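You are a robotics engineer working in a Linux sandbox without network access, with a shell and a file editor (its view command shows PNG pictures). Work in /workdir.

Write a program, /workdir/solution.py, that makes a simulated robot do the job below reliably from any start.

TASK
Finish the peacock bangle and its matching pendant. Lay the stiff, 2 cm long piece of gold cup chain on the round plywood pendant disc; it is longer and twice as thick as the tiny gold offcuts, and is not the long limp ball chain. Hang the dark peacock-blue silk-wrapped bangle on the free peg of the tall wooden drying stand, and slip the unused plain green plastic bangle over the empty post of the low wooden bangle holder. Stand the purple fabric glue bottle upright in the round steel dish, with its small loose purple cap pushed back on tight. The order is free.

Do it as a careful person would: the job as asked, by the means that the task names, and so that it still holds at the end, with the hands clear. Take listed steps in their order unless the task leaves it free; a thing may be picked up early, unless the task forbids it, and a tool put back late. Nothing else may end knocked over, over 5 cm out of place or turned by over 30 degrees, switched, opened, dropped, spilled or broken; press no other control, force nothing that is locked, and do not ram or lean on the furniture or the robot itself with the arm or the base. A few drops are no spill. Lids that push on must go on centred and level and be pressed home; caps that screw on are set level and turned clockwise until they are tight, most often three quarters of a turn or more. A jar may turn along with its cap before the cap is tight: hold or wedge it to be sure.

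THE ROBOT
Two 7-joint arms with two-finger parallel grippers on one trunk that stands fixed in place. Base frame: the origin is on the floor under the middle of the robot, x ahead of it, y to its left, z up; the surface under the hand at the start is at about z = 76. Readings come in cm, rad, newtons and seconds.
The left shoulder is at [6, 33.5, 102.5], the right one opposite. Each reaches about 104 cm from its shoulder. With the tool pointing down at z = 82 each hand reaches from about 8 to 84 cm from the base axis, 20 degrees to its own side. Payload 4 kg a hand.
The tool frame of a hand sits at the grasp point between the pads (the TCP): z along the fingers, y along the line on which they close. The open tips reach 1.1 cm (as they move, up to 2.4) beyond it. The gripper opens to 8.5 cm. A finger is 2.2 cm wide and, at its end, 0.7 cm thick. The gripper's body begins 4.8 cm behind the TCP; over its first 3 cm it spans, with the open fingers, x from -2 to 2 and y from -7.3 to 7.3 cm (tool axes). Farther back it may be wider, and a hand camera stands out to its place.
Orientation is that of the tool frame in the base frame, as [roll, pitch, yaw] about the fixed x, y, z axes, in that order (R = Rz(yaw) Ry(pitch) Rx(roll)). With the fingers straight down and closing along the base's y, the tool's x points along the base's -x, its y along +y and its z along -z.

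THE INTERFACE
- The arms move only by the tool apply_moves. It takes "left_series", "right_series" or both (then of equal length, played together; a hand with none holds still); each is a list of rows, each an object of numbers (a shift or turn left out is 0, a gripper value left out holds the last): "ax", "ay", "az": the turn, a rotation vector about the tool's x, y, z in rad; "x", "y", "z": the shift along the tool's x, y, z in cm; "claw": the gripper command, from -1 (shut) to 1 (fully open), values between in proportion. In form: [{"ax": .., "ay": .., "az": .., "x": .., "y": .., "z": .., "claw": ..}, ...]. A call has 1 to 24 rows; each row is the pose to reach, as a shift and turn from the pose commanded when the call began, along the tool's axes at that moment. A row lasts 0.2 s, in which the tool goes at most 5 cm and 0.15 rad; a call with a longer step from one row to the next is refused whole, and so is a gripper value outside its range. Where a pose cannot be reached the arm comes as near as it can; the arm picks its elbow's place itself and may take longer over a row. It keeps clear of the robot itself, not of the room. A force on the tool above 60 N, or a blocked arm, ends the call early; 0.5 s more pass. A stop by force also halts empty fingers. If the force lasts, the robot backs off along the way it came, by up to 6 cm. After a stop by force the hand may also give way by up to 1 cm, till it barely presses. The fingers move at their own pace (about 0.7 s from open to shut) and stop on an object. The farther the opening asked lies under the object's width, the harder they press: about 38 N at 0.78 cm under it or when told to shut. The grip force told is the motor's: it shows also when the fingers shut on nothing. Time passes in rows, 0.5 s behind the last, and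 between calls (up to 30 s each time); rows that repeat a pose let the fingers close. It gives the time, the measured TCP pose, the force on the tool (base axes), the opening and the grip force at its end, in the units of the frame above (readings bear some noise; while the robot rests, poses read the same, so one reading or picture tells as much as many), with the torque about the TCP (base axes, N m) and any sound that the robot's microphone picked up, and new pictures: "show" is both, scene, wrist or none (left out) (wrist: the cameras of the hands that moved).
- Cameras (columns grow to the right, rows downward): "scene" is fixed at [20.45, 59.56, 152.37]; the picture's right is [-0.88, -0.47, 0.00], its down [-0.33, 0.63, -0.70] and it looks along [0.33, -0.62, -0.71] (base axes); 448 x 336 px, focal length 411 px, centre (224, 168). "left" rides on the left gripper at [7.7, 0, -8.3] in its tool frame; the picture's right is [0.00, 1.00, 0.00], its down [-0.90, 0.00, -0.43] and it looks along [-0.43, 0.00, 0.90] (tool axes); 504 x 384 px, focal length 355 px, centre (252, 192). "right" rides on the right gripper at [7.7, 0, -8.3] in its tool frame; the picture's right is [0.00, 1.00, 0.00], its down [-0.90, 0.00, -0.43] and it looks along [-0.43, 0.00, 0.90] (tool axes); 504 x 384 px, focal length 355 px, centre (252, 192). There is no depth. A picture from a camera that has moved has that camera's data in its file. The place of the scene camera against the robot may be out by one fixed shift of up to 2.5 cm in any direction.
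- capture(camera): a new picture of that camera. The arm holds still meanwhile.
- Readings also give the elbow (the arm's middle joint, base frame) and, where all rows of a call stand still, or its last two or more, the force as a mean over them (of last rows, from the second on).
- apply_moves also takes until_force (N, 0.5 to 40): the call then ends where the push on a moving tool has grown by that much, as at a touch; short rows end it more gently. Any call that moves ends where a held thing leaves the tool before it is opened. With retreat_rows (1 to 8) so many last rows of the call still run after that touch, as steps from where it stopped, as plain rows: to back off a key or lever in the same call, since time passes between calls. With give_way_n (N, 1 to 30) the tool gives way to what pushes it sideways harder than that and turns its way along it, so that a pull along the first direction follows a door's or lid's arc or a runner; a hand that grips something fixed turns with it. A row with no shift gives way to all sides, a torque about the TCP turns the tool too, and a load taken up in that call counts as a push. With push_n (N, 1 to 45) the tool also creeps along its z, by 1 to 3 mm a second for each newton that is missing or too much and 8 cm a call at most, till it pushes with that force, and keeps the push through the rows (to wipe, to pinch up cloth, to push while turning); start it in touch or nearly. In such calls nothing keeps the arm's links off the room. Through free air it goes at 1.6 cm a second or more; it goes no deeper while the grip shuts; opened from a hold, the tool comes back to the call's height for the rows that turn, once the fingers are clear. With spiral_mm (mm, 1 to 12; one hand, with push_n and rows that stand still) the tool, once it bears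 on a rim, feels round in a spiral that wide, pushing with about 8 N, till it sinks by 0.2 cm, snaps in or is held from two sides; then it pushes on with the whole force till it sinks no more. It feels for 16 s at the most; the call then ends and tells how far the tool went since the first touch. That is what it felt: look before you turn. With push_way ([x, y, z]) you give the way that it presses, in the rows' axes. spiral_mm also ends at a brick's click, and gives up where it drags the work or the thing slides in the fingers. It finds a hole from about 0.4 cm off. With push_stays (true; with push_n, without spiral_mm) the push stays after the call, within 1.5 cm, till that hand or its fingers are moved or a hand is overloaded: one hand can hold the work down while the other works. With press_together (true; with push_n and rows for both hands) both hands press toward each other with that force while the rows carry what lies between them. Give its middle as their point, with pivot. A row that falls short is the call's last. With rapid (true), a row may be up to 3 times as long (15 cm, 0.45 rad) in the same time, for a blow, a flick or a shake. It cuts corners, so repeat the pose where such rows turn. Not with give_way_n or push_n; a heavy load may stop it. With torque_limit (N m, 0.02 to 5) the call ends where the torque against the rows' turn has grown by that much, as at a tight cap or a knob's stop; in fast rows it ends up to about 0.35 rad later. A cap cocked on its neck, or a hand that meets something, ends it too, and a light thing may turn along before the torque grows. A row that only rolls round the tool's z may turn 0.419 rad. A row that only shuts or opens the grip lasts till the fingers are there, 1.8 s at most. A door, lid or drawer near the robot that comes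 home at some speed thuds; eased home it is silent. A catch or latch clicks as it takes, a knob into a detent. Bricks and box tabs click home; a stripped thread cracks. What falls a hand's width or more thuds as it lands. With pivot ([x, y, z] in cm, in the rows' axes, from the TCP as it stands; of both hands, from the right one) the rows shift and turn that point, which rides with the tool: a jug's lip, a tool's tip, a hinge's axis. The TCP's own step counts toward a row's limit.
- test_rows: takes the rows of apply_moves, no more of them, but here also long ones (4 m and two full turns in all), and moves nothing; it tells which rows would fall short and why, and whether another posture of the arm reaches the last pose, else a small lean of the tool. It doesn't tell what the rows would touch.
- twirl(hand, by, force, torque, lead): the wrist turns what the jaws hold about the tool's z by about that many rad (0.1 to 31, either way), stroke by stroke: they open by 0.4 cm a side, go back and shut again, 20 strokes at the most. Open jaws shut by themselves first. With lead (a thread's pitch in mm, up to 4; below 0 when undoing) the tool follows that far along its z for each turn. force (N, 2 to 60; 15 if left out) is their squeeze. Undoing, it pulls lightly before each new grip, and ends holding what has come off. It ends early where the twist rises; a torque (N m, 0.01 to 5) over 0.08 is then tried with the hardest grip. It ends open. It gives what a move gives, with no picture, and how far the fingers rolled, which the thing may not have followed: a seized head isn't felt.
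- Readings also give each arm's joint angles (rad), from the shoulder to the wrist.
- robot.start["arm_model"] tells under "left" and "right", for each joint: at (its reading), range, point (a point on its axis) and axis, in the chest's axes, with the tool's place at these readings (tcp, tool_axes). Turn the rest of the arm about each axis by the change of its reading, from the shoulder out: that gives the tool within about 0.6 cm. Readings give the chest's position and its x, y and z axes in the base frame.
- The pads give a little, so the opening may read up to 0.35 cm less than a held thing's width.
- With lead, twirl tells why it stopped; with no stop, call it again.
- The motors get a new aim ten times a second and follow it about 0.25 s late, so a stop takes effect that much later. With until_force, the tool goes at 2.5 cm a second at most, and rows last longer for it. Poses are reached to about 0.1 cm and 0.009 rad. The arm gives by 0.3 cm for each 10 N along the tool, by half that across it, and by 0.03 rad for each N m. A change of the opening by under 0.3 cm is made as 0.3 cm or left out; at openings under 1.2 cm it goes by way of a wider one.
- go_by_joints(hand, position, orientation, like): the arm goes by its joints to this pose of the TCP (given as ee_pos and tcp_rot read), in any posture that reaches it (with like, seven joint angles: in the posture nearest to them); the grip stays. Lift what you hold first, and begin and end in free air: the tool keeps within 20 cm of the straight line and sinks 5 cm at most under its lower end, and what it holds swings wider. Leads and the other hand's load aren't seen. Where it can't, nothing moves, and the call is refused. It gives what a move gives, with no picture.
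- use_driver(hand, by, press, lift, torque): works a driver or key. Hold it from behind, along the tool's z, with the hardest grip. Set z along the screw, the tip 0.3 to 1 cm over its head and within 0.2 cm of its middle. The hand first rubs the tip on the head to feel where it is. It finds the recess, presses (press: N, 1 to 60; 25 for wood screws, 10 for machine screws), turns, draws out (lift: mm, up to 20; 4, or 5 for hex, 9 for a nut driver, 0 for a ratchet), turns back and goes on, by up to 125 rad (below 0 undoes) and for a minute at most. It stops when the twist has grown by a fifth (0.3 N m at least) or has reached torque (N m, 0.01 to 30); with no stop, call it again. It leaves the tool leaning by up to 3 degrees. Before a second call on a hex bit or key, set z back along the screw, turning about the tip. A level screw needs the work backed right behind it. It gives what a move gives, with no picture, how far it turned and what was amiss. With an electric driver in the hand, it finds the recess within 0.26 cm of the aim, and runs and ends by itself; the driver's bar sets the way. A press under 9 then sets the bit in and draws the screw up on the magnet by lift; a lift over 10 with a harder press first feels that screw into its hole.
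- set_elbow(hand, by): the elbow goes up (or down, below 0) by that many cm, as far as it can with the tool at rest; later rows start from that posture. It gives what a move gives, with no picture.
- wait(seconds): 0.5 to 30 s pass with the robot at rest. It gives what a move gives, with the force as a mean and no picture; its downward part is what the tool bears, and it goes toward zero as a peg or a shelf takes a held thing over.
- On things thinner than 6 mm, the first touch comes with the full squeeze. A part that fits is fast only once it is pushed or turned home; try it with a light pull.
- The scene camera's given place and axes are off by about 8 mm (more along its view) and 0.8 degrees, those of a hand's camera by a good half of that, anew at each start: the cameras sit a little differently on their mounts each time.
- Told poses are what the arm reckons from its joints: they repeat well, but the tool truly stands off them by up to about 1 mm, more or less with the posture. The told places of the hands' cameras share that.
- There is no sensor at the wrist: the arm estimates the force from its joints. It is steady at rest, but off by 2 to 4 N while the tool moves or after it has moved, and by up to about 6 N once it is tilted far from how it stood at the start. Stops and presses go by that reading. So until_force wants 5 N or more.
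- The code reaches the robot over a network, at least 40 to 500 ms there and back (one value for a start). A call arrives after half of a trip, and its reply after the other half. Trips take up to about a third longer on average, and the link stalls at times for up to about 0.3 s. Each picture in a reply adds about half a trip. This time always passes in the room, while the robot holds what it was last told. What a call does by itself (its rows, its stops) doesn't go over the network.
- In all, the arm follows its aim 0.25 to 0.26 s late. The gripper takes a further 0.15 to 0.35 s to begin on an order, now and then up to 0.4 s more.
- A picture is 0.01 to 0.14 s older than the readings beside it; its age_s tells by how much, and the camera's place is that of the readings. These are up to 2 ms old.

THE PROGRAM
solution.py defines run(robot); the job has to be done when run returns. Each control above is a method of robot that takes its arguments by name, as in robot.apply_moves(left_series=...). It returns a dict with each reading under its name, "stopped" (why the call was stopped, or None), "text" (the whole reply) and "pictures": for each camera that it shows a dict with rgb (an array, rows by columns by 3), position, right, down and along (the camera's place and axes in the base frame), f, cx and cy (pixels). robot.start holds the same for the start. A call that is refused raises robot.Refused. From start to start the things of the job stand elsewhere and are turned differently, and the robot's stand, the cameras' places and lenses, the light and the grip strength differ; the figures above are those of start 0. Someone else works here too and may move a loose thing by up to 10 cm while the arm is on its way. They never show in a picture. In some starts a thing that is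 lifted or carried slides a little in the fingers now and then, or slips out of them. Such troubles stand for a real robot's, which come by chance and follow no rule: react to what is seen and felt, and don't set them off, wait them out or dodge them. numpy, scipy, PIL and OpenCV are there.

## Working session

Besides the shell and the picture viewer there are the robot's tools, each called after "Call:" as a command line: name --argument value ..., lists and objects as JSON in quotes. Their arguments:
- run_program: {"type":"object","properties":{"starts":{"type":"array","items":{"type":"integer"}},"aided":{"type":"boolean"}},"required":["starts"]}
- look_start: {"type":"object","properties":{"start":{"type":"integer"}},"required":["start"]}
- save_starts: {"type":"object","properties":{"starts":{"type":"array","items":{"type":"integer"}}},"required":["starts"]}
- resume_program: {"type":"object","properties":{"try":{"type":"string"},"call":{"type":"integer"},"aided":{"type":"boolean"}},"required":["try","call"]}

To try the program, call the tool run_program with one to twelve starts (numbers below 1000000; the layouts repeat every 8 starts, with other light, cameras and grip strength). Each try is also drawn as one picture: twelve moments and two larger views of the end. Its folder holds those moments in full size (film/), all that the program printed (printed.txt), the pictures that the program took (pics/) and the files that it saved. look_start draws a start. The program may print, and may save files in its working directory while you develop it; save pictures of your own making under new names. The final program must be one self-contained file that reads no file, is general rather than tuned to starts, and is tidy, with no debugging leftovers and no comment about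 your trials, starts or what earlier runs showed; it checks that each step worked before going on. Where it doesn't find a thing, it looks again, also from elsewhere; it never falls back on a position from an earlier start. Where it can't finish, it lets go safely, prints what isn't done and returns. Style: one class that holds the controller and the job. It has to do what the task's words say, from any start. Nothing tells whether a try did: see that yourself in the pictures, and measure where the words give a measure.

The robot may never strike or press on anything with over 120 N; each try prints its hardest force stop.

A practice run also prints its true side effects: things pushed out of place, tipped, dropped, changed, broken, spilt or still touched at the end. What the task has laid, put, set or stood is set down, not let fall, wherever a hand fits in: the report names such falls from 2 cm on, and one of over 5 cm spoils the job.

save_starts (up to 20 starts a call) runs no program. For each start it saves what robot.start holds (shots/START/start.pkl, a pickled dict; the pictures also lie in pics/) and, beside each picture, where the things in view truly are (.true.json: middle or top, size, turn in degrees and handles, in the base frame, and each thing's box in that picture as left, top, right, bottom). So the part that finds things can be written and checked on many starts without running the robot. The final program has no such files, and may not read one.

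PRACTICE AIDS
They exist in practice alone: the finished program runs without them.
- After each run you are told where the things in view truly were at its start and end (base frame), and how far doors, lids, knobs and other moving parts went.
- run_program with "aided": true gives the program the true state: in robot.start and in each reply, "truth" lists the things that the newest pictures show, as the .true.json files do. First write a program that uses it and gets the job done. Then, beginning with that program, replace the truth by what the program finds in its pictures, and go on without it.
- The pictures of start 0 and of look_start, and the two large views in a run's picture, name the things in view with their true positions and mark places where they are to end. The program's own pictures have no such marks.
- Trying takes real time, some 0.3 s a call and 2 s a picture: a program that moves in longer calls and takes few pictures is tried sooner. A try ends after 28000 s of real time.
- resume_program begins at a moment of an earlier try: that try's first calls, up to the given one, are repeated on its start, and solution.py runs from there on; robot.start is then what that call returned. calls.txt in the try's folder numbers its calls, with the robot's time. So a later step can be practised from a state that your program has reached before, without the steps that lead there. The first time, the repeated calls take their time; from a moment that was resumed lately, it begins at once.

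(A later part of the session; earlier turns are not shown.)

Call:
run_program --starts '[118,119,120,121,122,123,124,125,126,127,128,129]'

```text
start 118: the program crashed; ended at 891 s after 428 calls; force stops 1, the hardest at 60 N; side effects: pendant disc was pushed out of place; bangle posts was pushed out of place; gold trim is still touched; picture: runs/082_start118/film.png
truly, at the start (base frame, cm): gold cup chain middle [48.1, -6.2, 76.2], turned -139.0 degrees; plywood pendant disc middle [53.5, 7.3, 76.1], turned -8.0 degrees; peacock silk bangle middle [80.1, 9.2, 76.6], turned -90.0 degrees; drying peg top [55.0, -35.5, 92.7], turned -90.0 degrees; plastic bangle middle [78.5, -10.4, 76.6], turned -90.0 degrees; front bangle post top [52.4, 26.0, 77.4], turned -90.0 degrees; fabric glue bottle middle [73.2, -4.7, 77.9], turned 94.0 degrees; steel dish middle [92.3, -22.5, 77.6], turned -47.0 degrees; beaded silk bangle middle [53.2, -24.5, 89.7], turned -90.0 degrees; beaded silk bangle middle [55.6, -24.5, 89.7], turned -90.0 degrees; beaded silk bangle middle [58.0, -24.5, 89.7], turned -90.0 degrees; plastic bangle middle [61.5, 26.1, 82.9], turned -18.0 degrees; plastic bangle middle [61.7, 25.8, 81.7], turned -36.0 degrees; plastic bangle middle [61.6, 26.0, 80.5], turned -54.0 degrees; drying stand middle [56.0, -30.0, 84.7], turned -90.0 degrees; bangle holder middle [57.0, 26.0, 80.6], turned -90.0 degrees
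truly, at the end (base frame, cm): gold cup chain middle [53.6, 7.2, 80.0], turned -135.0 degrees; plywood pendant disc middle [52.5, -3.8, 76.1], turned -66.0 degrees; peacock silk bangle middle [54.7, -35.5, 89.7], turned -90.0 degrees; drying peg top [55.0, -35.5, 92.7], turned -90.0 degrees; plastic bangle middle [60.3, -2.8, 78.0], turned -57.0 degrees; front bangle post top [60.7, -3.7, 77.4], turned -99.0 degrees; fabric glue bottle middle [92.2, -22.4, 84.0], turned -179.0 degrees; steel dish middle [92.3, -22.5, 77.6], turned -47.0 degrees; bangle holder middle [65.2, -4.4, 80.5], turned -99.0 degrees; plastic bangle middle [69.5, -4.5, 82.8], turned -28.0 degrees; plastic bangle middle [69.6, -4.6, 80.4], turned -64.0 degrees; plastic bangle middle [69.7, -4.9, 81.6], turned -46.0 degrees; plastic bangle middle [69.4, -5.0, 79.2], turned -82.0 degrees; plastic bangle middle [69.7, -4.9, 78.0], turned -100.0 degrees; pearl bead chain middle [76.5, 3.4, 76.1]; gold ball chain middle [78.0, 4.6, 76.1]
truly, parts that move: tweezer leg turns from 0 (shut) to 5 (open) degrees: -0 at the start, -0 to -0 on the way, -0 at the end
glue cap: the glue bottle slipped out of the fingers
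glue cap: the glue bottle has slid in the fingers
green bangle: a thread had to be laid aside first
green bangle: it met something on its way in
green bangle: the bangle holder is not to be found
green bangle: the bangle holder is not to be found
green bangle: the right hand was stopped: stopped in row 21 (right hand): the arm was blocked; the commanded pose is now the measured one
green bangle: the right hand fell short
green bangle: the right hand was stopped: stopped in row 2 (right hand): the force on the tool passed its limit at 60 N (the readings are from after the stop); the commanded pose is now the measured one
green bangle: the right hand fell short
Traceback (most recent call last):
  File "solution.py", line 1726, in run
    BangleJob(robot).work()
    ~~~~~~~~~~~~~~~~~~~~~^^
  File "solution.py", line 1711, in work
    self.attempt(THINGS[name].title, self.advance, name)
    ~~~~~~~~~~~~^^^^^^^^^^^^^^^^^^^^^^^^^^^^^^^^^^^^^^^^
  File "solution.py", line 1696, in attempt
    step(*arguments)
    ~~~~^^^^^^^^^^^^
  File "solution.py", line 1685, in advance
    self.put(name)
    ~~~~~~~~^^^^^^
  File "solution.py", line 1583, in put
    self.bring_in(name, self.line_up(name), self.goal(name))
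                        ~~~~~~~~~~~~^^^^^^
  File "solution.py", line 1514, in line_up
    self.find(destination)
    ~~~~~~~~~^^^^^^^^^^^^^
  File "solution.py", line 1376, in find
    self.search(missing, views)
    ~~~~~~~~~~~^^^^^^^^^^^^^^^^
  File "solution.py", line 781, in search
    fits = [self.fit(name, pose, views, RESTING) for pose in self.guesses(name, views)]
                                                             ~~~~~~~~~~~~^^^^^^^^^^^^^
  File "solution.py", line 749, in guesses
    colour, count = self.fused(views, layers, height, cell)
                    ~~~~~~~~~~^^^^^^^^^^^^^^^^^^^^^^^^^^^^^
  File "solution.py", line 592, in fused
    return total[..., 0] / np.maximum(total[..., 1], 0.5), total[..., 1]
           ~~~~~^^^^^^^^
TypeError: 'int' object is not subscriptable

start 119: the program ran to its end; ended at 727 s after 357 calls; force stops 0; side effects: none; picture: runs/082_start119/film.png
truly, at the start (base frame, cm): gold cup chain middle [40.8, 18.7, 76.2], turned -19.0 degrees; plywood pendant disc middle [32.8, 7.4, 76.1], turned 166.0 degrees; peacock silk bangle middle [70.1, 14.2, 76.6], turned -90.0 degrees; drying peg top [45.0, -30.5, 92.7], turned -90.0 degrees; plastic bangle middle [68.6, -5.4, 76.6], turned -90.0 degrees; front bangle post top [42.4, 31.0, 77.4], turned -90.0 degrees; fabric glue bottle middle [63.2, 0.3, 77.9], turned 94.0 degrees; steel dish middle [85.5, -13.6, 77.6], turned -102.0 degrees; beaded silk bangle middle [43.2, -19.5, 89.7], turned -90.0 degrees; beaded silk bangle middle [45.6, -19.5, 89.7], turned -90.0 degrees; beaded silk bangle middle [48.0, -19.5, 89.7], turned -90.0 degrees; plastic bangle middle [51.5, 31.1, 82.9], turned -18.0 degrees; drying stand middle [46.0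, -25.0, 84.7], turned -90.0 degrees; plastic bangle middle [51.7, 30.9, 81.7], turned -36.0 degrees; plastic bangle middle [51.6, 31.1, 80.5], turned -54.0 degrees; plastic bangle middle [51.4, 30.8, 79.3], turned -72.0 degrees
truly, at the end (base frame, cm): gold cup chain middle [32.8, 7.4, 76.5], turned -45.0 degrees; plywood pendant disc middle [32.8, 7.4, 76.1], turned 166.0 degrees; peacock silk bangle middle [44.4, -30.5, 89.7], turned -91.0 degrees; drying peg top [45.0, -30.5, 92.7], turned -90.0 degrees; plastic bangle middle [42.2, 30.9, 78.0], turned -15.0 degrees; front bangle post top [42.3, 30.9, 77.4], turned -90.0 degrees; fabric glue bottle middle [85.4, -13.0, 84.0], turned -134.0 degrees; steel dish middle [85.5, -13.6, 77.6], turned -102.0 degrees; glue gun switch middle [68.0, -62.1, 79.1], slid to 0.0 (shut 0.0, open 0.8); glue gun trigger middle [70.0, -58.8, 77.6], turned to -0.0 degrees (shut 0.0, open 22.0); hot glue gun middle [68.9, -57.6, 77.6], turned -90.0 degrees; silicone mat middle [69.0, -59.0, 76.2], turned -90.0 degrees; plastic bangle middle [51.4, 31.0, 82.8], turned -18.0 degrees; glue stick middle [73.0, -65.0, 77.6], slid to 0.0 (shut 0.0, open 5.5); plastic bangle middle [51.6, 30.7, 81.6], turned -36.0 degrees; plastic bangle middle [51.5, 30.9, 80.4], turned -54.0 degrees
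truly, parts that move: tweezer leg turns from 0 (shut) to 5 (open) degrees: -0 at the start, -0 to -0 on the way, -0 at the end; glue gun trigger turns from 0 (shut) to 22 (open) degrees: -0 at the start, -0 to -0 on the way, -0 at the end; red stone drawer slides from 0 (shut) to 105 (open) mm: 0 at the start, 0 to 0 on the way, 0 at the end; gold trim drawer slides from 0 (shut) to 105 (open) mm: 0 at the start, 0 to 0 on the way, 0 at the end; glue gun switch slides from 0 (shut) to 8 (open) mm: 0 at the start, 0 to 0 on the way, 0 at the end; glue stick slides from 0 (shut) to 55 (open) mm: 0 at the start, 0 to 0 on the way, 0 at the end
green bangle: a thread had to be laid aside first
The job is done.

start 120: the program ran to its end; ended at 639 s after 367 calls; force stops 0; side effects: none; picture: runs/082_start120/film.png
truly, at the start (base frame, cm): gold cup chain middle [38.6, -6.3, 76.2], turned -48.0 degrees; plywood pendant disc middle [38.7, 14.1, 76.1], turned 116.0 degrees; peacock silk bangle middle [75.1, 9.2, 76.6], turned -90.0 degrees; drying peg top [50.0, -35.5, 92.7], turned -90.0 degrees; plastic bangle middle [73.5, -10.4, 76.6], turned -90.0 degrees; front bangle post top [47.4, 26.0, 77.4], turned -90.0 degrees; fabric glue bottle middle [68.2, -4.7, 77.9], turned 94.0 degrees; steel dish middle [91.0, -20.3, 77.6], turned 58.0 degrees; beaded silk bangle middle [48.2, -24.5, 89.7], turned -90.0 degrees; beaded silk bangle middle [50.6, -24.5, 89.7], turned -90.0 degrees; beaded silk bangle middle [53.0, -24.5, 89.7], turned -90.0 degrees; drying stand middle [51.0, -30.0, 84.7], turned -90.0 degrees; plastic bangle middle [56.5, 26.1, 82.9], turned -18.0 degrees; plastic bangle middle [56.7, 25.8, 81.7], turned -36.0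 degrees; plastic bangle middle [56.6, 26.0, 80.5], turned -54.0 degrees; plastic bangle middle [56.4, 25.8, 79.3], turned -72.0 degrees
truly, at the end (base frame, cm): gold cup chain middle [38.8, 14.1, 76.5], turned -30.0 degrees; plywood pendant disc middle [38.7, 14.2, 76.1], turned 116.0 degrees; peacock silk bangle middle [49.4, -35.5, 89.7], turned -89.0 degrees; drying peg top [50.0, -35.5, 92.7], turned -90.0 degrees; plastic bangle middle [47.1, 25.9, 78.0], turned 44.0 degrees; front bangle post top [47.3, 25.9, 77.4], turned -90.0 degrees; fabric glue bottle middle [90.9, -20.1, 84.0], turned -60.0 degrees; steel dish middle [91.0, -20.3, 77.6], turned 58.0 degrees; beaded silk bangle middle [50.6, -24.5, 89.7], turned -90.0 degrees; beaded silk bangle middle [48.2, -24.5, 89.7], turned -90.0 degrees; beaded silk bangle middle [53.0, -24.5, 89.7], turned -90.0 degrees; glue gun trigger middle [75.0, -63.8, 77.6], turned to -0.0 degrees (shut 0.0, open 22.0); kitchen scale middle [73.5, 67.5, 76.9], turned -90.0 degrees; silicone mat middle [74.0, -64.0, 76.2], turned -90.0 degrees; hot glue gun middle [73.9, -62.6, 77.6], turned -90.0 degrees; silk strand middle [63.7, 40.1, 76.1]
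truly, parts that move: tweezer leg turns from 0 (shut) to 5 (open) degrees: -0 at the start, -0 to -0 on the way, -0 at the end; glue gun trigger turns from 0 (shut) to 22 (open) degrees: -0 at the start, -0 to -0 on the way, -0 at the end; red stone drawer slides from 0 (shut) to 105 (open) mm: 0 at the start, 0 to 0 on the way, 0 at the end
green bangle: a thread had to be laid aside first
green bangle: the green bangle has moved
The job is done.

start 121: the program ran to its end; ended at 606 s after 350 calls; force stops 0; side effects: none; picture: runs/082_start121/film.png
truly, at the start (base frame, cm): gold cup chain middle [68.7, 22.1, 76.2], turned 163.0 degrees; plywood pendant disc middle [45.3, 21.4, 76.1], turned -78.0 degrees; peacock silk bangle middle [75.1, 19.2, 76.6], turned -90.0 degrees; drying peg top [50.0, -25.5, 92.7], turned -90.0 degrees; plastic bangle middle [73.5, -0.4, 76.6], turned -90.0 degrees; front bangle post top [47.4, 36.0, 77.4], turned -90.0 degrees; fabric glue bottle middle [68.2, 5.3, 77.9], turned 94.0 degrees; steel dish middle [87.7, -12.9, 77.6], turned 57.0 degrees; beaded silk bangle middle [48.2, -14.5, 89.7], turned -90.0 degrees; beaded silk bangle middle [50.6, -14.5, 89.7], turned -90.0 degrees; beaded silk bangle middle [53.0, -14.5, 89.7], turned -90.0 degrees; plastic bangle middle [56.5, 36.1, 82.9], turned -18.0 degrees; plastic bangle middle [56.7, 35.8, 81.7], turned -36.0 degrees; plastic bangle middle [56.6, 36.0, 80.5], turned -54.0 degrees; plastic bangle middle [56.4, 35.8, 79.3], turned -72.0 degrees; bangle holder middle [52.0, 36.0, 80.6], turned -90.0 degrees
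truly, at the end (base frame, cm): gold cup chain middle [45.3, 21.4, 76.5], turned 165.0 degrees; plywood pendant disc middle [45.3, 21.4, 76.1], turned -78.0 degrees; peacock silk bangle middle [49.2, -25.3, 89.7], turned -91.0 degrees; drying peg top [50.0, -25.5, 92.7], turned -90.0 degrees; plastic bangle middle [47.2, 35.9, 78.0], turned -15.0 degrees; front bangle post top [47.4, 36.0, 77.4], turned -90.0 degrees; fabric glue bottle middle [87.8, -13.0, 84.0], turned -134.0 degrees; steel dish middle [87.7, -12.9, 77.6], turned 57.0 degrees; plastic bangle middle [56.4, 36.1, 82.9], turned -18.0 degrees; plastic bangle middle [56.6, 35.9, 81.7], turned -36.0 degrees; silk strand middle [63.7, 50.1, 76.1]; plastic bangle middle [56.5, 36.2, 80.5], turned -54.0 degrees; glue gun switch middle [73.0, -57.1, 79.1], slid to 0.0 (shut 0.0, open 0.8); plastic bangle middle [56.4, 35.9, 79.3], turned -72.0 degrees; plastic bangle middle [56.5, 36.1, 78.1], turned -90.0 degrees; bangle holder middle [51.9, 36.0, 80.6], turned -90.0 degrees
truly, parts that move: tweezer leg turns from 0 (shut) to 5 (open) degrees: -0 at the start, -0 to -0 on the way, -0 at the end; red stone drawer slides from 0 (shut) to 105 (open) mm: 0 at the start, 0 to 0 on the way, 0 at the end; gold trim drawer slides from 0 (shut) to 105 (open) mm: 0 at the start, 0 to 0 on the way, 0 at the end; glue gun switch slides from 0 (shut) to 8 (open) mm: 0 at the start, 0 to 0 on the way, 0 at the end
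green bangle: a thread had to be laid aside first
The job is done.

start 122: the program ran to its end; ended at 636 s after 375 calls; force stops 0; side effects: none; picture: runs/082_start122/film.png
truly, at the start (base frame, cm): gold cup chain middle [47.8, -2.8, 76.2], turned 99.0 degrees; plywood pendant disc middle [45.4, 12.5, 76.1], turned -112.0 degrees; peacock silk bangle middle [80.1, 14.2, 76.6], turned -90.0 degrees; drying peg top [55.0, -30.5, 92.7], turned -90.0 degrees; plastic bangle middle [78.5, -5.4, 76.6], turned -90.0 degrees; front bangle post top [52.4, 31.0, 77.4], turned -90.0 degrees; fabric glue bottle middle [73.2, 0.3, 77.9], turned 94.0 degrees; steel dish middle [96.0, -11.2, 77.6], turned 163.0 degrees; beaded silk bangle middle [53.2, -19.5, 89.7], turned -90.0 degrees; beaded silk bangle middle [55.6, -19.5, 89.7], turned -90.0 degrees; beaded silk bangle middle [58.0, -19.5, 89.7], turned -90.0 degrees; drying stand middle [56.0, -25.0, 84.7], turned -90.0 degrees; plastic bangle middle [61.5, 31.1, 82.9], turned -18.0 degrees; plastic bangle middle [61.7, 30.8, 81.7], turned -36.0 degrees; plastic bangle middle [61.6, 31.0, 80.5], turned -54.0 degrees; glue cap middle [57.0, 1.0, 77.5], turned -90.0 degrees
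truly, at the end (base frame, cm): gold cup chain middle [45.5, 12.5, 76.5], turned 165.0 degrees; plywood pendant disc middle [45.4, 12.5, 76.1], turned -112.0 degrees; peacock silk bangle middle [54.5, -30.5, 89.7], turned -89.0 degrees; drying peg top [55.0, -30.5, 92.7], turned -90.0 degrees; plastic bangle middle [52.4, 30.8, 78.0], turned -45.0 degrees; front bangle post top [52.3, 30.9, 77.4], turned -90.0 degrees; fabric glue bottle middle [95.7, -11.1, 84.0], turned -74.0 degrees; steel dish middle [96.0, -11.2, 77.6], turned 163.0 degrees; plastic bangle middle [61.3, 31.0, 82.8], turned -18.0 degrees; silk strand middle [68.7, 45.0, 76.1]; plastic bangle middle [61.5, 30.8, 81.6], turned -36.0 degrees; plastic bangle middle [61.4, 31.0, 80.4], turned -54.0 degrees
truly, parts that move: tweezer leg turns from 0 (shut) to 5 (open) degrees: -0 at the start, -0 to -0 on the way, -0 at the end
green bangle: a thread had to be laid aside first
green bangle: the green bangle has moved
green bangle: a thread had to be laid aside first
The job is done.

start 123: the program ran to its end; ended at 635 s after 381 calls; force stops 0; side effects: none; picture: runs/082_start123/film.png
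truly, at the start (base frame, cm): gold cup chain middle [36.8, 11.5, 76.2], turned 170.0 degrees; plywood pendant disc middle [47.7, 13.9, 76.1], turned 152.0 degrees; peacock silk bangle middle [75.1, 14.2, 76.6], turned -90.0 degrees; drying peg top [50.0, -30.5, 92.7], turned -90.0 degrees; plastic bangle middle [73.5, -5.4, 76.6], turned -90.0 degrees; front bangle post top [47.4, 31.0, 77.4], turned -90.0 degrees; fabric glue bottle middle [68.2, 0.3, 77.9], turned 94.0 degrees; steel dish middle [91.4, -18.2, 77.6], turned 161.0 degrees; beaded silk bangle middle [48.2, -19.5, 89.7], turned -90.0 degrees; beaded silk bangle middle [50.6, -19.5, 89.7], turned -90.0 degrees; beaded silk bangle middle [53.0, -19.5, 89.7], turned -90.0 degrees; plastic bangle middle [56.5, 31.1, 82.9], turned -18.0 degrees; drying stand middle [51.0, -25.0, 84.7], turned -90.0 degrees; plastic bangle middle [56.7, 30.8, 81.7], turned -36.0 degrees; plastic bangle middle [56.6, 31.0, 80.5], turned -54.0 degrees; plastic bangle middle [56.4, 30.8, 79.3], turned -72.0 degrees
truly, at the end (base frame, cm): gold cup chain middle [47.7, 13.9, 76.5], turned 150.0 degrees; plywood pendant disc middle [47.7, 13.9, 76.1], turned 153.0 degrees; peacock silk bangle middle [49.4, -30.5, 89.7], turned -91.0 degrees; drying peg top [50.0, -30.5, 92.7], turned -90.0 degrees; plastic bangle middle [47.2, 31.0, 78.0], turned -18.0 degrees; front bangle post top [47.4, 31.0, 77.4], turned -90.0 degrees; fabric glue bottle middle [91.6, -18.7, 84.0], turned -135.0 degrees; steel dish middle [91.4, -18.2, 77.6], turned 161.0 degrees; glue gun switch middle [73.0, -62.1, 79.1], slid to 0.0 (shut 0.0, open 0.8); silk strand middle [63.7, 45.1, 76.1]; plastic bangle middle [56.5, 31.0, 82.9], turned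 -18.0 degrees; glue gun trigger middle [75.0, -58.8, 77.6], turned to -0.0 degrees (shut 0.0, open 22.0); plastic bangle middle [56.7, 30.8, 81.7], turned -36.0 degrees; hot glue gun middle [73.9, -57.6, 77.6], turned -90.0 degrees; silicone mat middle [74.0, -59.0, 76.2], turned -90.0 degrees; plastic bangle middle [56.6, 31.0, 80.5], turned -54.0 degrees
truly, parts that move: glue gun trigger turns from 0 (shut) to 22 (open) degrees: -0 at the start, -0 to -0 on the way, -0 at the end; tweezer leg turns from 0 (shut) to 5 (open) degrees: -0 at the start, -0 to -0 on the way, -0 at the end; red stone drawer slides from 0 (shut) to 105 (open) mm: 0 at the start, 0 to 0 on the way, 0 at the end; glue gun switch slides from 0 (shut) to 8 (open) mm: 0 at the start, 0 to 0 on the way, 0 at the end
green bangle: a thread had to be laid aside first
The job is done.

start 124: the program ran to its end; ended at 641 s after 352 calls; force stops 0; side effects: none; picture: runs/082_start124/film.png
truly, at the start (base frame, cm): gold cup chain middle [66.4, 5.7, 76.2], turned 51.0 degrees; plywood pendant disc middle [42.3, 8.9, 76.1], turned -38.0 degrees; peacock silk bangle middle [70.1, 14.2, 76.6], turned -90.0 degrees; drying peg top [45.0, -30.5, 92.7], turned -90.0 degrees; plastic bangle middle [68.6, -5.4, 76.6], turned -90.0 degrees; front bangle post top [42.4, 31.0, 77.4], turned -90.0 degrees; fabric glue bottle middle [63.2, 0.3, 77.9], turned 94.0 degrees; steel dish middle [81.4, -12.5, 77.6], turned -84.0 degrees; beaded silk bangle middle [43.2, -19.5, 89.7], turned -90.0 degrees; beaded silk bangle middle [45.6, -19.5, 89.7], turned -90.0 degrees; beaded silk bangle middle [48.0, -19.5, 89.7], turned -90.0 degrees; drying stand middle [46.0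, -25.0, 84.7], turned -90.0 degrees; plastic bangle middle [51.5, 31.1, 82.9], turned -18.0 degrees; plastic bangle middle [51.7, 30.9, 81.7], turned -36.0 degrees; plastic bangle middle [51.6, 31.1, 80.5], turned -54.0 degrees; plastic bangle middle [51.4, 30.8, 79.3], turned -72.0 degrees
truly, at the end (base frame, cm): gold cup chain middle [42.3, 8.9, 76.5], turned -15.0 degrees; plywood pendant disc middle [42.3, 8.9, 76.1], turned -38.0 degrees; peacock silk bangle middle [44.6, -30.4, 89.7], turned -90.0 degrees; drying peg top [45.0, -30.5, 92.7], turned -90.0 degrees; plastic bangle middle [42.2, 30.9, 78.0], turned -45.0 degrees; front bangle post top [42.3, 30.9, 77.4], turned -90.0 degrees; fabric glue bottle middle [81.7, -12.3, 84.0], turned -165.0 degrees; steel dish middle [81.4, -12.5, 77.6], turned -84.0 degrees; glue gun switch middle [68.0, -62.1, 79.1], slid to 0.0 (shut 0.0, open 0.8); glue gun trigger middle [70.0, -58.8, 77.6], turned to -0.0 degrees (shut 0.0, open 22.0); silk strand middle [58.7, 45.1, 76.1]; hot glue gun middle [68.9, -57.6, 77.6], turned -90.0 degrees; silicone mat middle [69.0, -59.0, 76.2], turned -90.0 degrees; plastic bangle middle [51.4, 31.0, 82.8], turned -18.0 degrees; kitchen scale middle [68.5, 72.5, 76.9], turned -90.0 degrees; glue stick middle [73.0, -65.0, 77.6], slid to 0.0 (shut 0.0, open 5.5)
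truly, parts that move: tweezer leg turns from 0 (shut) to 5 (open) degrees: -0 at the start, -0 to -0 on the way, -0 at the end; red stone drawer slides from 0 (shut) to 105 (open) mm: 0 at the start, 0 to 0 on the way, 0 at the end; gold trim drawer slides from 0 (shut) to 105 (open) mm: 0 at the start, 0 to 0 on the way, 0 at the end; glue gun trigger turns from 0 (shut) to 22 (open) degrees: -0 at the start, -0 to -0 on the way, -0 at the end; glue gun switch slides from 0 (shut) to 8 (open) mm: 0 at the start, 0 to 0 on the way, 0 at the end; glue stick slides from 0 (shut) to 55 (open) mm: 0 at the start, 0 to 0 on the way, 0 at the end
green bangle: a thread had to be laid aside first
The job is done.

start 125: the program ran to its end; ended at 667 s after 362 calls; force stops 0; side effects: none; picture: runs/082_start125/film.png
truly, at the start (base frame, cm): plywood pendant disc middle [50.1, 22.2, 76.1], turned -3.0 degrees; peacock silk bangle middle [80.1, 19.2, 76.6], turned -90.0 degrees; drying peg top [55.0, -25.5, 92.7], turned -90.0 degrees; plastic bangle middle [78.5, -0.4, 76.6], turned -90.0 degrees; front bangle post top [52.4, 36.0, 77.4], turned -90.0 degrees; fabric glue bottle middle [73.2, 5.3, 77.9], turned 94.0 degrees; steel dish middle [93.2, -8.5, 77.6], turned -83.0 degrees; beaded silk bangle middle [53.2, -14.5, 89.7], turned -90.0 degrees; beaded silk bangle middle [55.6, -14.5, 89.7], turned -90.0 degrees; beaded silk bangle middle [58.0, -14.5, 89.7], turned -90.0 degrees; plastic bangle middle [61.5, 36.1, 82.9], turned -18.0 degrees; plastic bangle middle [61.7, 35.8, 81.7], turned -36.0 degrees; plastic bangle middle [61.6, 36.0, 80.5], turned -54.0 degrees; plastic bangle middle [61.4, 35.8, 79.3], turned -72.0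 degrees; bangle holder middle [57.0, 36.0, 80.6], turned -90.0 degrees; plastic bangle middle [61.6, 36.0, 78.1], turned -90.0 degrees
truly, at the end (base frame, cm): gold cup chain middle [50.2, 22.2, 76.5], turned -90.0 degrees; plywood pendant disc middle [50.1, 22.2, 76.1], turned -3.0 degrees; peacock silk bangle middle [54.5, -25.4, 89.7], turned -89.0 degrees; drying peg top [55.0, -25.5, 92.7], turned -90.0 degrees; plastic bangle middle [52.2, 35.9, 78.0], turned -15.0 degrees; front bangle post top [52.4, 36.0, 77.4], turned -90.0 degrees; fabric glue bottle middle [93.4, -8.7, 84.0], turned -106.0 degrees; steel dish middle [93.2, -8.5, 77.6], turned -83.0 degrees; plastic bangle middle [61.4, 35.9, 82.9], turned -18.0 degrees; plastic bangle middle [61.6, 35.7, 81.7], turned -36.0 degrees; plastic bangle middle [61.5, 36.0, 80.5], turned -54.0 degrees; silk strand middle [68.7, 50.1, 76.1]; plastic bangle middle [61.4, 35.7, 79.3], turned -72.0 degrees; bangle holder middle [56.9, 36.0, 80.6], turned -90.0 degrees; plastic bangle middle [61.6, 36.0, 78.1], turned -90.0 degrees; glue gun switch middle [78.0, -57.1, 79.1], slid to 0.0 (shut 0.0, open 0.8)
truly, parts that move: tweezer leg turns from 0 (shut) to 5 (open) degrees: -0 at the start, -0 to -0 on the way, -0 at the end; glue gun switch slides from 0 (shut) to 8 (open) mm: 0 at the start, 0 to 0 on the way, 0 at the end
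green bangle: a thread had to be laid aside first
The job is done.

start 126: the program ran to its end; ended at 729 s after 393 calls; force stops 0; side effects: none; picture: runs/082_start126/film.png
truly, at the start (base frame, cm): gold cup chain middle [48.1, -6.2, 76.2], turned -139.0 degrees; plywood pendant disc middle [53.5, 7.3, 76.1], turned -8.0 degrees; peacock silk bangle middle [80.1, 9.2, 76.6], turned -90.0 degrees; drying peg top [55.0, -35.5, 92.7], turned -90.0 degrees; plastic bangle middle [78.6, -10.4, 76.6], turned -90.0 degrees; front bangle post top [52.4, 26.0, 77.4], turned -90.0 degrees; fabric glue bottle middle [73.2, -4.7, 77.9], turned 94.0 degrees; steel dish middle [92.3, -22.5, 77.6], turned -47.0 degrees; beaded silk bangle middle [53.2, -24.5, 89.7], turned -90.0 degrees; beaded silk bangle middle [55.6, -24.5, 89.7], turned -90.0 degrees; beaded silk bangle middle [58.0, -24.5, 89.7], turned -90.0 degrees; plastic bangle middle [61.5, 26.1, 82.9], turned -18.0 degrees; plastic bangle middle [61.7, 25.9, 81.7], turned -36.0 degrees; glue cap middle [57.0, -4.0, 77.5], turned -90.0 degrees; plastic bangle middle [61.6, 26.1, 80.5], turned -54.0 degrees; bangle holder middle [57.0, 26.0, 80.6], turned -90.0 degrees
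truly, at the end (base frame, cm): plywood pendant disc middle [53.4, 7.4, 76.1], turned -9.0 degrees; peacock silk bangle middle [54.6, -35.4, 89.7], turned -91.0 degrees; drying peg top [55.0, -35.5, 92.7], turned -90.0 degrees; plastic bangle middle [52.1, 26.0, 78.0], turned -16.0 degrees; front bangle post top [52.4, 26.0, 77.4], turned -90.0 degrees; fabric glue bottle middle [92.4, -22.2, 84.0], turned -150.0 degrees; steel dish middle [92.3, -22.5, 77.6], turned -47.0 degrees; beaded silk bangle middle [53.2, -24.5, 89.7], turned -90.0 degrees; beaded silk bangle middle [55.6, -24.5, 89.7], turned -90.0 degrees; beaded silk bangle middle [58.0, -24.5, 89.7], turned -90.0 degrees; drying stand middle [56.0, -30.0, 84.7], turned -90.0 degrees
truly, parts that move: tweezer leg turns from 0 (shut) to 5 (open) degrees: -0 at the start, -0 to -0 on the way, -0 at the end; glue gun trigger turns from 0 (shut) to 22 (open) degrees: -0 at the start, -0 to -0 on the way, -0 at the end
glue bottle: the glue bottle has slid in the fingers
green bangle: a thread had to be laid aside first
cup chain: the cup chain slipped out of the fingers
The job is done.

start 127: the program ran to its end; ended at 606 s after 346 calls; force stops 0; side effects: none; picture: runs/082_start127/film.png
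truly, at the start (base frame, cm): gold cup chain middle [40.8, 18.7, 76.2], turned -19.0 degrees; plywood pendant disc middle [32.8, 7.4, 76.1], turned 166.0 degrees; peacock silk bangle middle [70.1, 14.2, 76.6], turned -90.0 degrees; drying peg top [45.0, -30.5, 92.7], turned -90.0 degrees; plastic bangle middle [68.6, -5.4, 76.6], turned -90.0 degrees; front bangle post top [42.4, 31.0, 77.4], turned -90.0 degrees; fabric glue bottle middle [63.2, 0.3, 77.9], turned 94.0 degrees; steel dish middle [85.5, -13.6, 77.6], turned -102.0 degrees; beaded silk bangle middle [43.2, -19.5, 89.7], turned -90.0 degrees; beaded silk bangle middle [45.6, -19.5, 89.7], turned -90.0 degrees; beaded silk bangle middle [48.0, -19.5, 89.7], turned -90.0 degrees; plastic bangle middle [51.5, 31.1, 82.9], turned -18.0 degrees; drying stand middle [46.0, -25.0, 84.7], turned -90.0 degrees; plastic bangle middle [51.7, 30.9, 81.7], turned -36.0 degrees; plastic bangle middle [51.6, 31.1, 80.5], turned -54.0 degrees; plastic bangle middle [51.4, 30.8, 79.3], turned -72.0 degrees
truly, at the end (base frame, cm): gold cup chain middle [32.8, 7.4, 76.5], turned -15.0 degrees; plywood pendant disc middle [32.8, 7.5, 76.1], turned 166.0 degrees; peacock silk bangle middle [44.2, -30.6, 89.7], turned 89.0 degrees; drying peg top [45.0, -30.5, 92.7], turned -90.0 degrees; plastic bangle middle [42.0, 30.9, 78.0], turned -16.0 degrees; front bangle post top [42.3, 31.0, 77.4], turned -90.0 degrees; fabric glue bottle middle [85.5, -13.1, 84.0], turned -135.0 degrees; steel dish middle [85.5, -13.6, 77.6], turned -102.0 degrees; glue gun switch middle [68.0, -62.1, 79.1], slid to 0.0 (shut 0.0, open 0.8); silk strand middle [58.7, 45.1, 76.1]; glue gun trigger middle [70.0, -58.8, 77.6], turned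 to -0.0 degrees (shut 0.0, open 22.0); hot glue gun middle [68.9, -57.6, 77.6], turned -90.0 degrees; silicone mat middle [69.0, -59.0, 76.2], turned -90.0 degrees; plastic bangle middle [51.4, 31.0, 82.8], turned -18.0 degrees; kitchen scale middle [68.5, 72.5, 76.9], turned -90.0 degrees; glue stick middle [73.0, -65.0, 77.6], slid to 0.0 (shut 0.0, open 5.5)
truly, parts that move: tweezer leg turns from 0 (shut) to 5 (open) degrees: -0 at the start, -0 to -0 on the way, -0 at the end; red stone drawer slides from 0 (shut) to 105 (open) mm: 0 at the start, 0 to 0 on the way, 0 at the end; gold trim drawer slides from 0 (shut) to 105 (open) mm: 0 at the start, 0 to 0 on the way, 0 at the end; glue gun trigger turns from 0 (shut) to 22 (open) degrees: -0 at the start, -0 to -0 on the way, -0 at the end; glue gun switch slides from 0 (shut) to 8 (open) mm: 0 at the start, 0 to 0 on the way, 0 at the end; glue stick slides from 0 (shut) to 55 (open) mm: 0 at the start, 0 to 0 on the way, 0 at the end
green bangle: a thread had to be laid aside first
The job is done.

start 128: the program ran to its end; ended at 641 s after 358 calls; force stops 0; side effects: none; picture: runs/082_start128/film.png
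truly, at the start (base frame, cm): gold cup chain middle [38.6, -6.3, 76.2], turned -48.0 degrees; plywood pendant disc middle [38.7, 14.1, 76.1], turned 116.0 degrees; peacock silk bangle middle [75.1, 9.2, 76.6], turned -90.0 degrees; drying peg top [50.0, -35.5, 92.7], turned -90.0 degrees; plastic bangle middle [73.6, -10.4, 76.6], turned -90.0 degrees; front bangle post top [47.4, 26.0, 77.4], turned -90.0 degrees; fabric glue bottle middle [68.2, -4.7, 77.9], turned 94.0 degrees; steel dish middle [91.0, -20.3, 77.6], turned 58.0 degrees; beaded silk bangle middle [48.2, -24.5, 89.7], turned -90.0 degrees; beaded silk bangle middle [50.6, -24.5, 89.7], turned -90.0 degrees; beaded silk bangle middle [53.0, -24.5, 89.7], turned -90.0 degrees; plastic bangle middle [56.5, 26.1, 82.9], turned -18.0 degrees; plastic bangle middle [56.7, 25.9, 81.7], turned -36.0 degrees; plastic bangle middle [56.6, 26.1, 80.5], turned -54.0 degrees; plastic bangle middle [56.4, 25.8, 79.3], turned -72.0 degrees; bangle holder middle [52.0, 26.0, 80.6], turned -90.0 degrees
truly, at the end (base frame, cm): gold cup chain middle [38.7, 14.0, 76.5], turned -30.0 degrees; plywood pendant disc middle [38.7, 14.0, 76.1], turned 116.0 degrees; peacock silk bangle middle [49.6, -35.4, 89.7], turned 95.0 degrees; drying peg top [50.0, -35.5, 92.7], turned -90.0 degrees; plastic bangle middle [47.1, 26.0, 78.0], turned -49.0 degrees; front bangle post top [47.4, 26.0, 77.4], turned -90.0 degrees; fabric glue bottle middle [91.1, -20.2, 84.0], turned -60.0 degrees; steel dish middle [91.0, -20.3, 77.6], turned 58.0 degrees; beaded silk bangle middle [50.6, -24.5, 89.7], turned -90.0 degrees; beaded silk bangle middle [48.2, -24.5, 89.7], turned -90.0 degrees; beaded silk bangle middle [53.0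, -24.5, 89.7], turned -90.0 degrees; kitchen scale middle [73.5, 67.5, 76.9], turned -90.0 degrees; glue gun trigger middle [75.0, -63.8, 77.6], turned to -0.0 degrees (shut 0.0, open 22.0); silk strand middle [63.7, 40.1, 76.1]; silicone mat middle [74.0, -64.0, 76.2], turned -90.0 degrees; hot glue gun middle [73.9, -62.6, 77.6], turned -90.0 degrees
truly, parts that move: glue gun trigger turns from 0 (shut) to 22 (open) degrees: -0 at the start, -0 to -0 on the way, -0 at the end; tweezer leg turns from 0 (shut) to 5 (open) degrees: -0 at the start, -0 to -0 on the way, -0 at the end; red stone drawer slides from 0 (shut) to 105 (open) mm: 0 at the start, 0 to 0 on the way, 0 at the end
green bangle: a thread had to be laid aside first
The job is done.

start 129: the program ran to its end; ended at 672 s after 360 calls; force stops 0; side effects: none; picture: runs/082_start129/film.png
truly, at the start (base frame, cm): gold cup chain middle [68.7, 22.1, 76.2], turned 163.0 degrees; plywood pendant disc middle [45.3, 21.4, 76.1], turned -78.0 degrees; peacock silk bangle middle [75.1, 19.2, 76.6], turned -90.0 degrees; drying peg top [50.0, -25.5, 92.7], turned -90.0 degrees; plastic bangle middle [73.5, -0.4, 76.6], turned -90.0 degrees; front bangle post top [47.4, 36.0, 77.4], turned -90.0 degrees; fabric glue bottle middle [68.2, 5.3, 77.9], turned 94.0 degrees; steel dish middle [87.7, -12.9, 77.6], turned 57.0 degrees; beaded silk bangle middle [48.2, -14.5, 89.7], turned -90.0 degrees; beaded silk bangle middle [50.6, -14.5, 89.7], turned -90.0 degrees; beaded silk bangle middle [53.0, -14.5, 89.7], turned -90.0 degrees; plastic bangle middle [56.5, 36.1, 82.9], turned -18.0 degrees; plastic bangle middle [56.7, 35.8, 81.7], turned -36.0 degrees; plastic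 bangle middle [56.6, 36.0, 80.5], turned -54.0 degrees; plastic bangle middle [56.4, 35.8, 79.3], turned -72.0 degrees; drying stand middle [51.0, -20.0, 84.7], turned -90.0 degrees
truly, at the end (base frame, cm): gold cup chain middle [45.3, 21.5, 76.5], turned 165.0 degrees; plywood pendant disc middle [45.3, 21.5, 76.1], turned -78.0 degrees; peacock silk bangle middle [49.6, -25.5, 89.7], turned 90.0 degrees; drying peg top [50.0, -25.5, 92.7], turned -90.0 degrees; plastic bangle middle [47.1, 35.9, 78.0], turned -16.0 degrees; front bangle post top [47.3, 35.9, 77.4], turned -90.0 degrees; fabric glue bottle middle [87.7, -13.2, 84.0], turned -135.0 degrees; steel dish middle [87.7, -12.9, 77.6], turned 57.0 degrees; plastic bangle middle [56.3, 35.9, 82.8], turned -18.0 degrees; plastic bangle middle [56.5, 35.7, 81.6], turned -36.0 degrees; silk strand middle [63.7, 50.1, 76.1]; plastic bangle middle [56.4, 35.9, 80.4], turned -54.0 degrees; glue gun switch middle [73.0, -57.1, 79.1], slid to 0.0 (shut 0.0, open 0.8); plastic bangle middle [56.3, 35.7, 79.2], turned -72.0 degrees; plastic bangle middle [56.5, 35.9, 78.0], turned -90.0 degrees; bangle holder middle [51.9, 35.9, 80.5], turned -90.0 degrees
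truly, parts that move: glue gun trigger turns from 0 (shut) to 22 (open) degrees: -0 at the start, -0 to -0 on the way, -0 at the end; tweezer leg turns from 0 (shut) to 5 (open) degrees: -0 at the start, -0 to -0 on the way, -0 at the end; red stone drawer slides from 0 (shut) to 105 (open) mm: 0 at the start, 0 to 0 on the way, 0 at the end; gold trim drawer slides from 0 (shut) to 105 (open) mm: 0 at the start, 0 to 0 on the way, 0 at the end; glue gun switch slides from 0 (shut) to 8 (open) mm: 0 at the start, 0 to 0 on the way, 0 at the end
green bangle: a thread had to be laid aside first
The job is done.
```

```bash
cd /workdir; ls runs/082_start118/pics/*.png | xargs -n1 basename | awk -F_ '$1>330' | tr '\n' ' '; echo; sed -n 330,430p runs/082_start118/calls.txt | cut -c1-150; ls runs/082_start118
```

```text
333_right.png 336_right.png 340_right.png 345_right.png 352_right.png 357_left.png 360_left.png 363_left.png 370_left.png 373_left.png 376_left.png 408_left.png 411_left.png 426_left.png 427_right.png 431_left.png 432_right.png 437_left.png 438_right.png 453_right.png 456_right.png 464_right.png 469_left.png 482_left.png 
330 661.7 s apply_moves
331 663.7 s test_rows
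332 669.4 s apply_moves
333 671.3 s wait
334 672.5 s test_rows
335 675.4 s apply_moves
336 677.3 s wait
337 679.1 s test_rows
338 680.3 s apply_moves
339 682.2 s wait
340 683.8 s test_rows
341 687.1 s apply_moves
342 689.0 s wait
343 691.3 s test_rows
344 696.0 s apply_moves
345 700.4 s set_elbow
346 701.9 s apply_moves
347 703.4 s apply_moves
348 705.4 s apply_moves
349 707.7 s apply_moves
350 709.3 s test_rows
351 714.4 s apply_moves
352 716.9 s apply_moves
353 718.0 s apply_moves
354 718.5 s test_rows
355 723.8 s apply_moves
356 726.7 s apply_moves
357 727.1 s capture
358 729.1 s apply_moves
359 732.4 s apply_moves
360 732.8 s capture
361 734.5 s apply_moves
362 736.4 s apply_moves
363 738.3 s apply_moves
364 748.5 s test_rows
365 753.7 s apply_moves
366 758.8 s apply_moves
367 762.3 s apply_moves
368 764.0 s apply_moves
369 765.1 s apply_moves
370 765.8 s test_rows
371 771.0 s apply_moves
372 772.8 s apply_moves
373 774.7 s apply_moves
374 775.1 s capture
375 775.7 s capture
376 777.5 s apply_moves
377 781.6 s apply_moves
378 784.1 s apply_moves
379 784.5 s capture
380 785.1 s capture
381 787.2 s apply_moves
382 789.5 s apply_moves
383 791.4 s wait
384 791.8 s capture
385 792.5 s capture
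386 794.3 s test_rows
387 799.4 s apply_moves
388 801.5 s apply_moves
389 802.0 s test_rows
390 807.2 s apply_moves
391 812.4 s apply_moves
392 814.5 s set_elbow
393 816.2 s apply_moves
394 829.7 s go_by_joints
395 831.6 s apply_moves
396 832.1 s test_rows
397 837.2 s apply_moves
398 839.9 s apply_moves
399 840.3 s capture
400 842.3 s apply_moves
401 845.8 s apply_moves
402 846.2 s capture
403 847.9 s apply_moves
404 849.8 s apply_moves
405 851.7 s apply_moves
406 853.6 s apply_moves
407 855.0 s test_rows
408 858.5 s apply_moves
409 860.0 s apply_moves
410 860.4 s capture
411 861.7 s apply_moves
412 862.8 s test_rows
413 867.7 s apply_moves
414 870.2 s apply_moves
415 870.6 s capture
416 873.6 s test_rows
417 876.1 s apply_moves
418 878.2 s test_rows
419 880.8 s apply_moves
420 882.9 s set_elbow
421 883.5 s test_rows
422 885.6 s apply_moves
423 888.0 s set_elbow
424 890.5 s apply_moves
425 890.9 s capture
calls.txt
film
film.png
pics
printed.txt
solution.py
```

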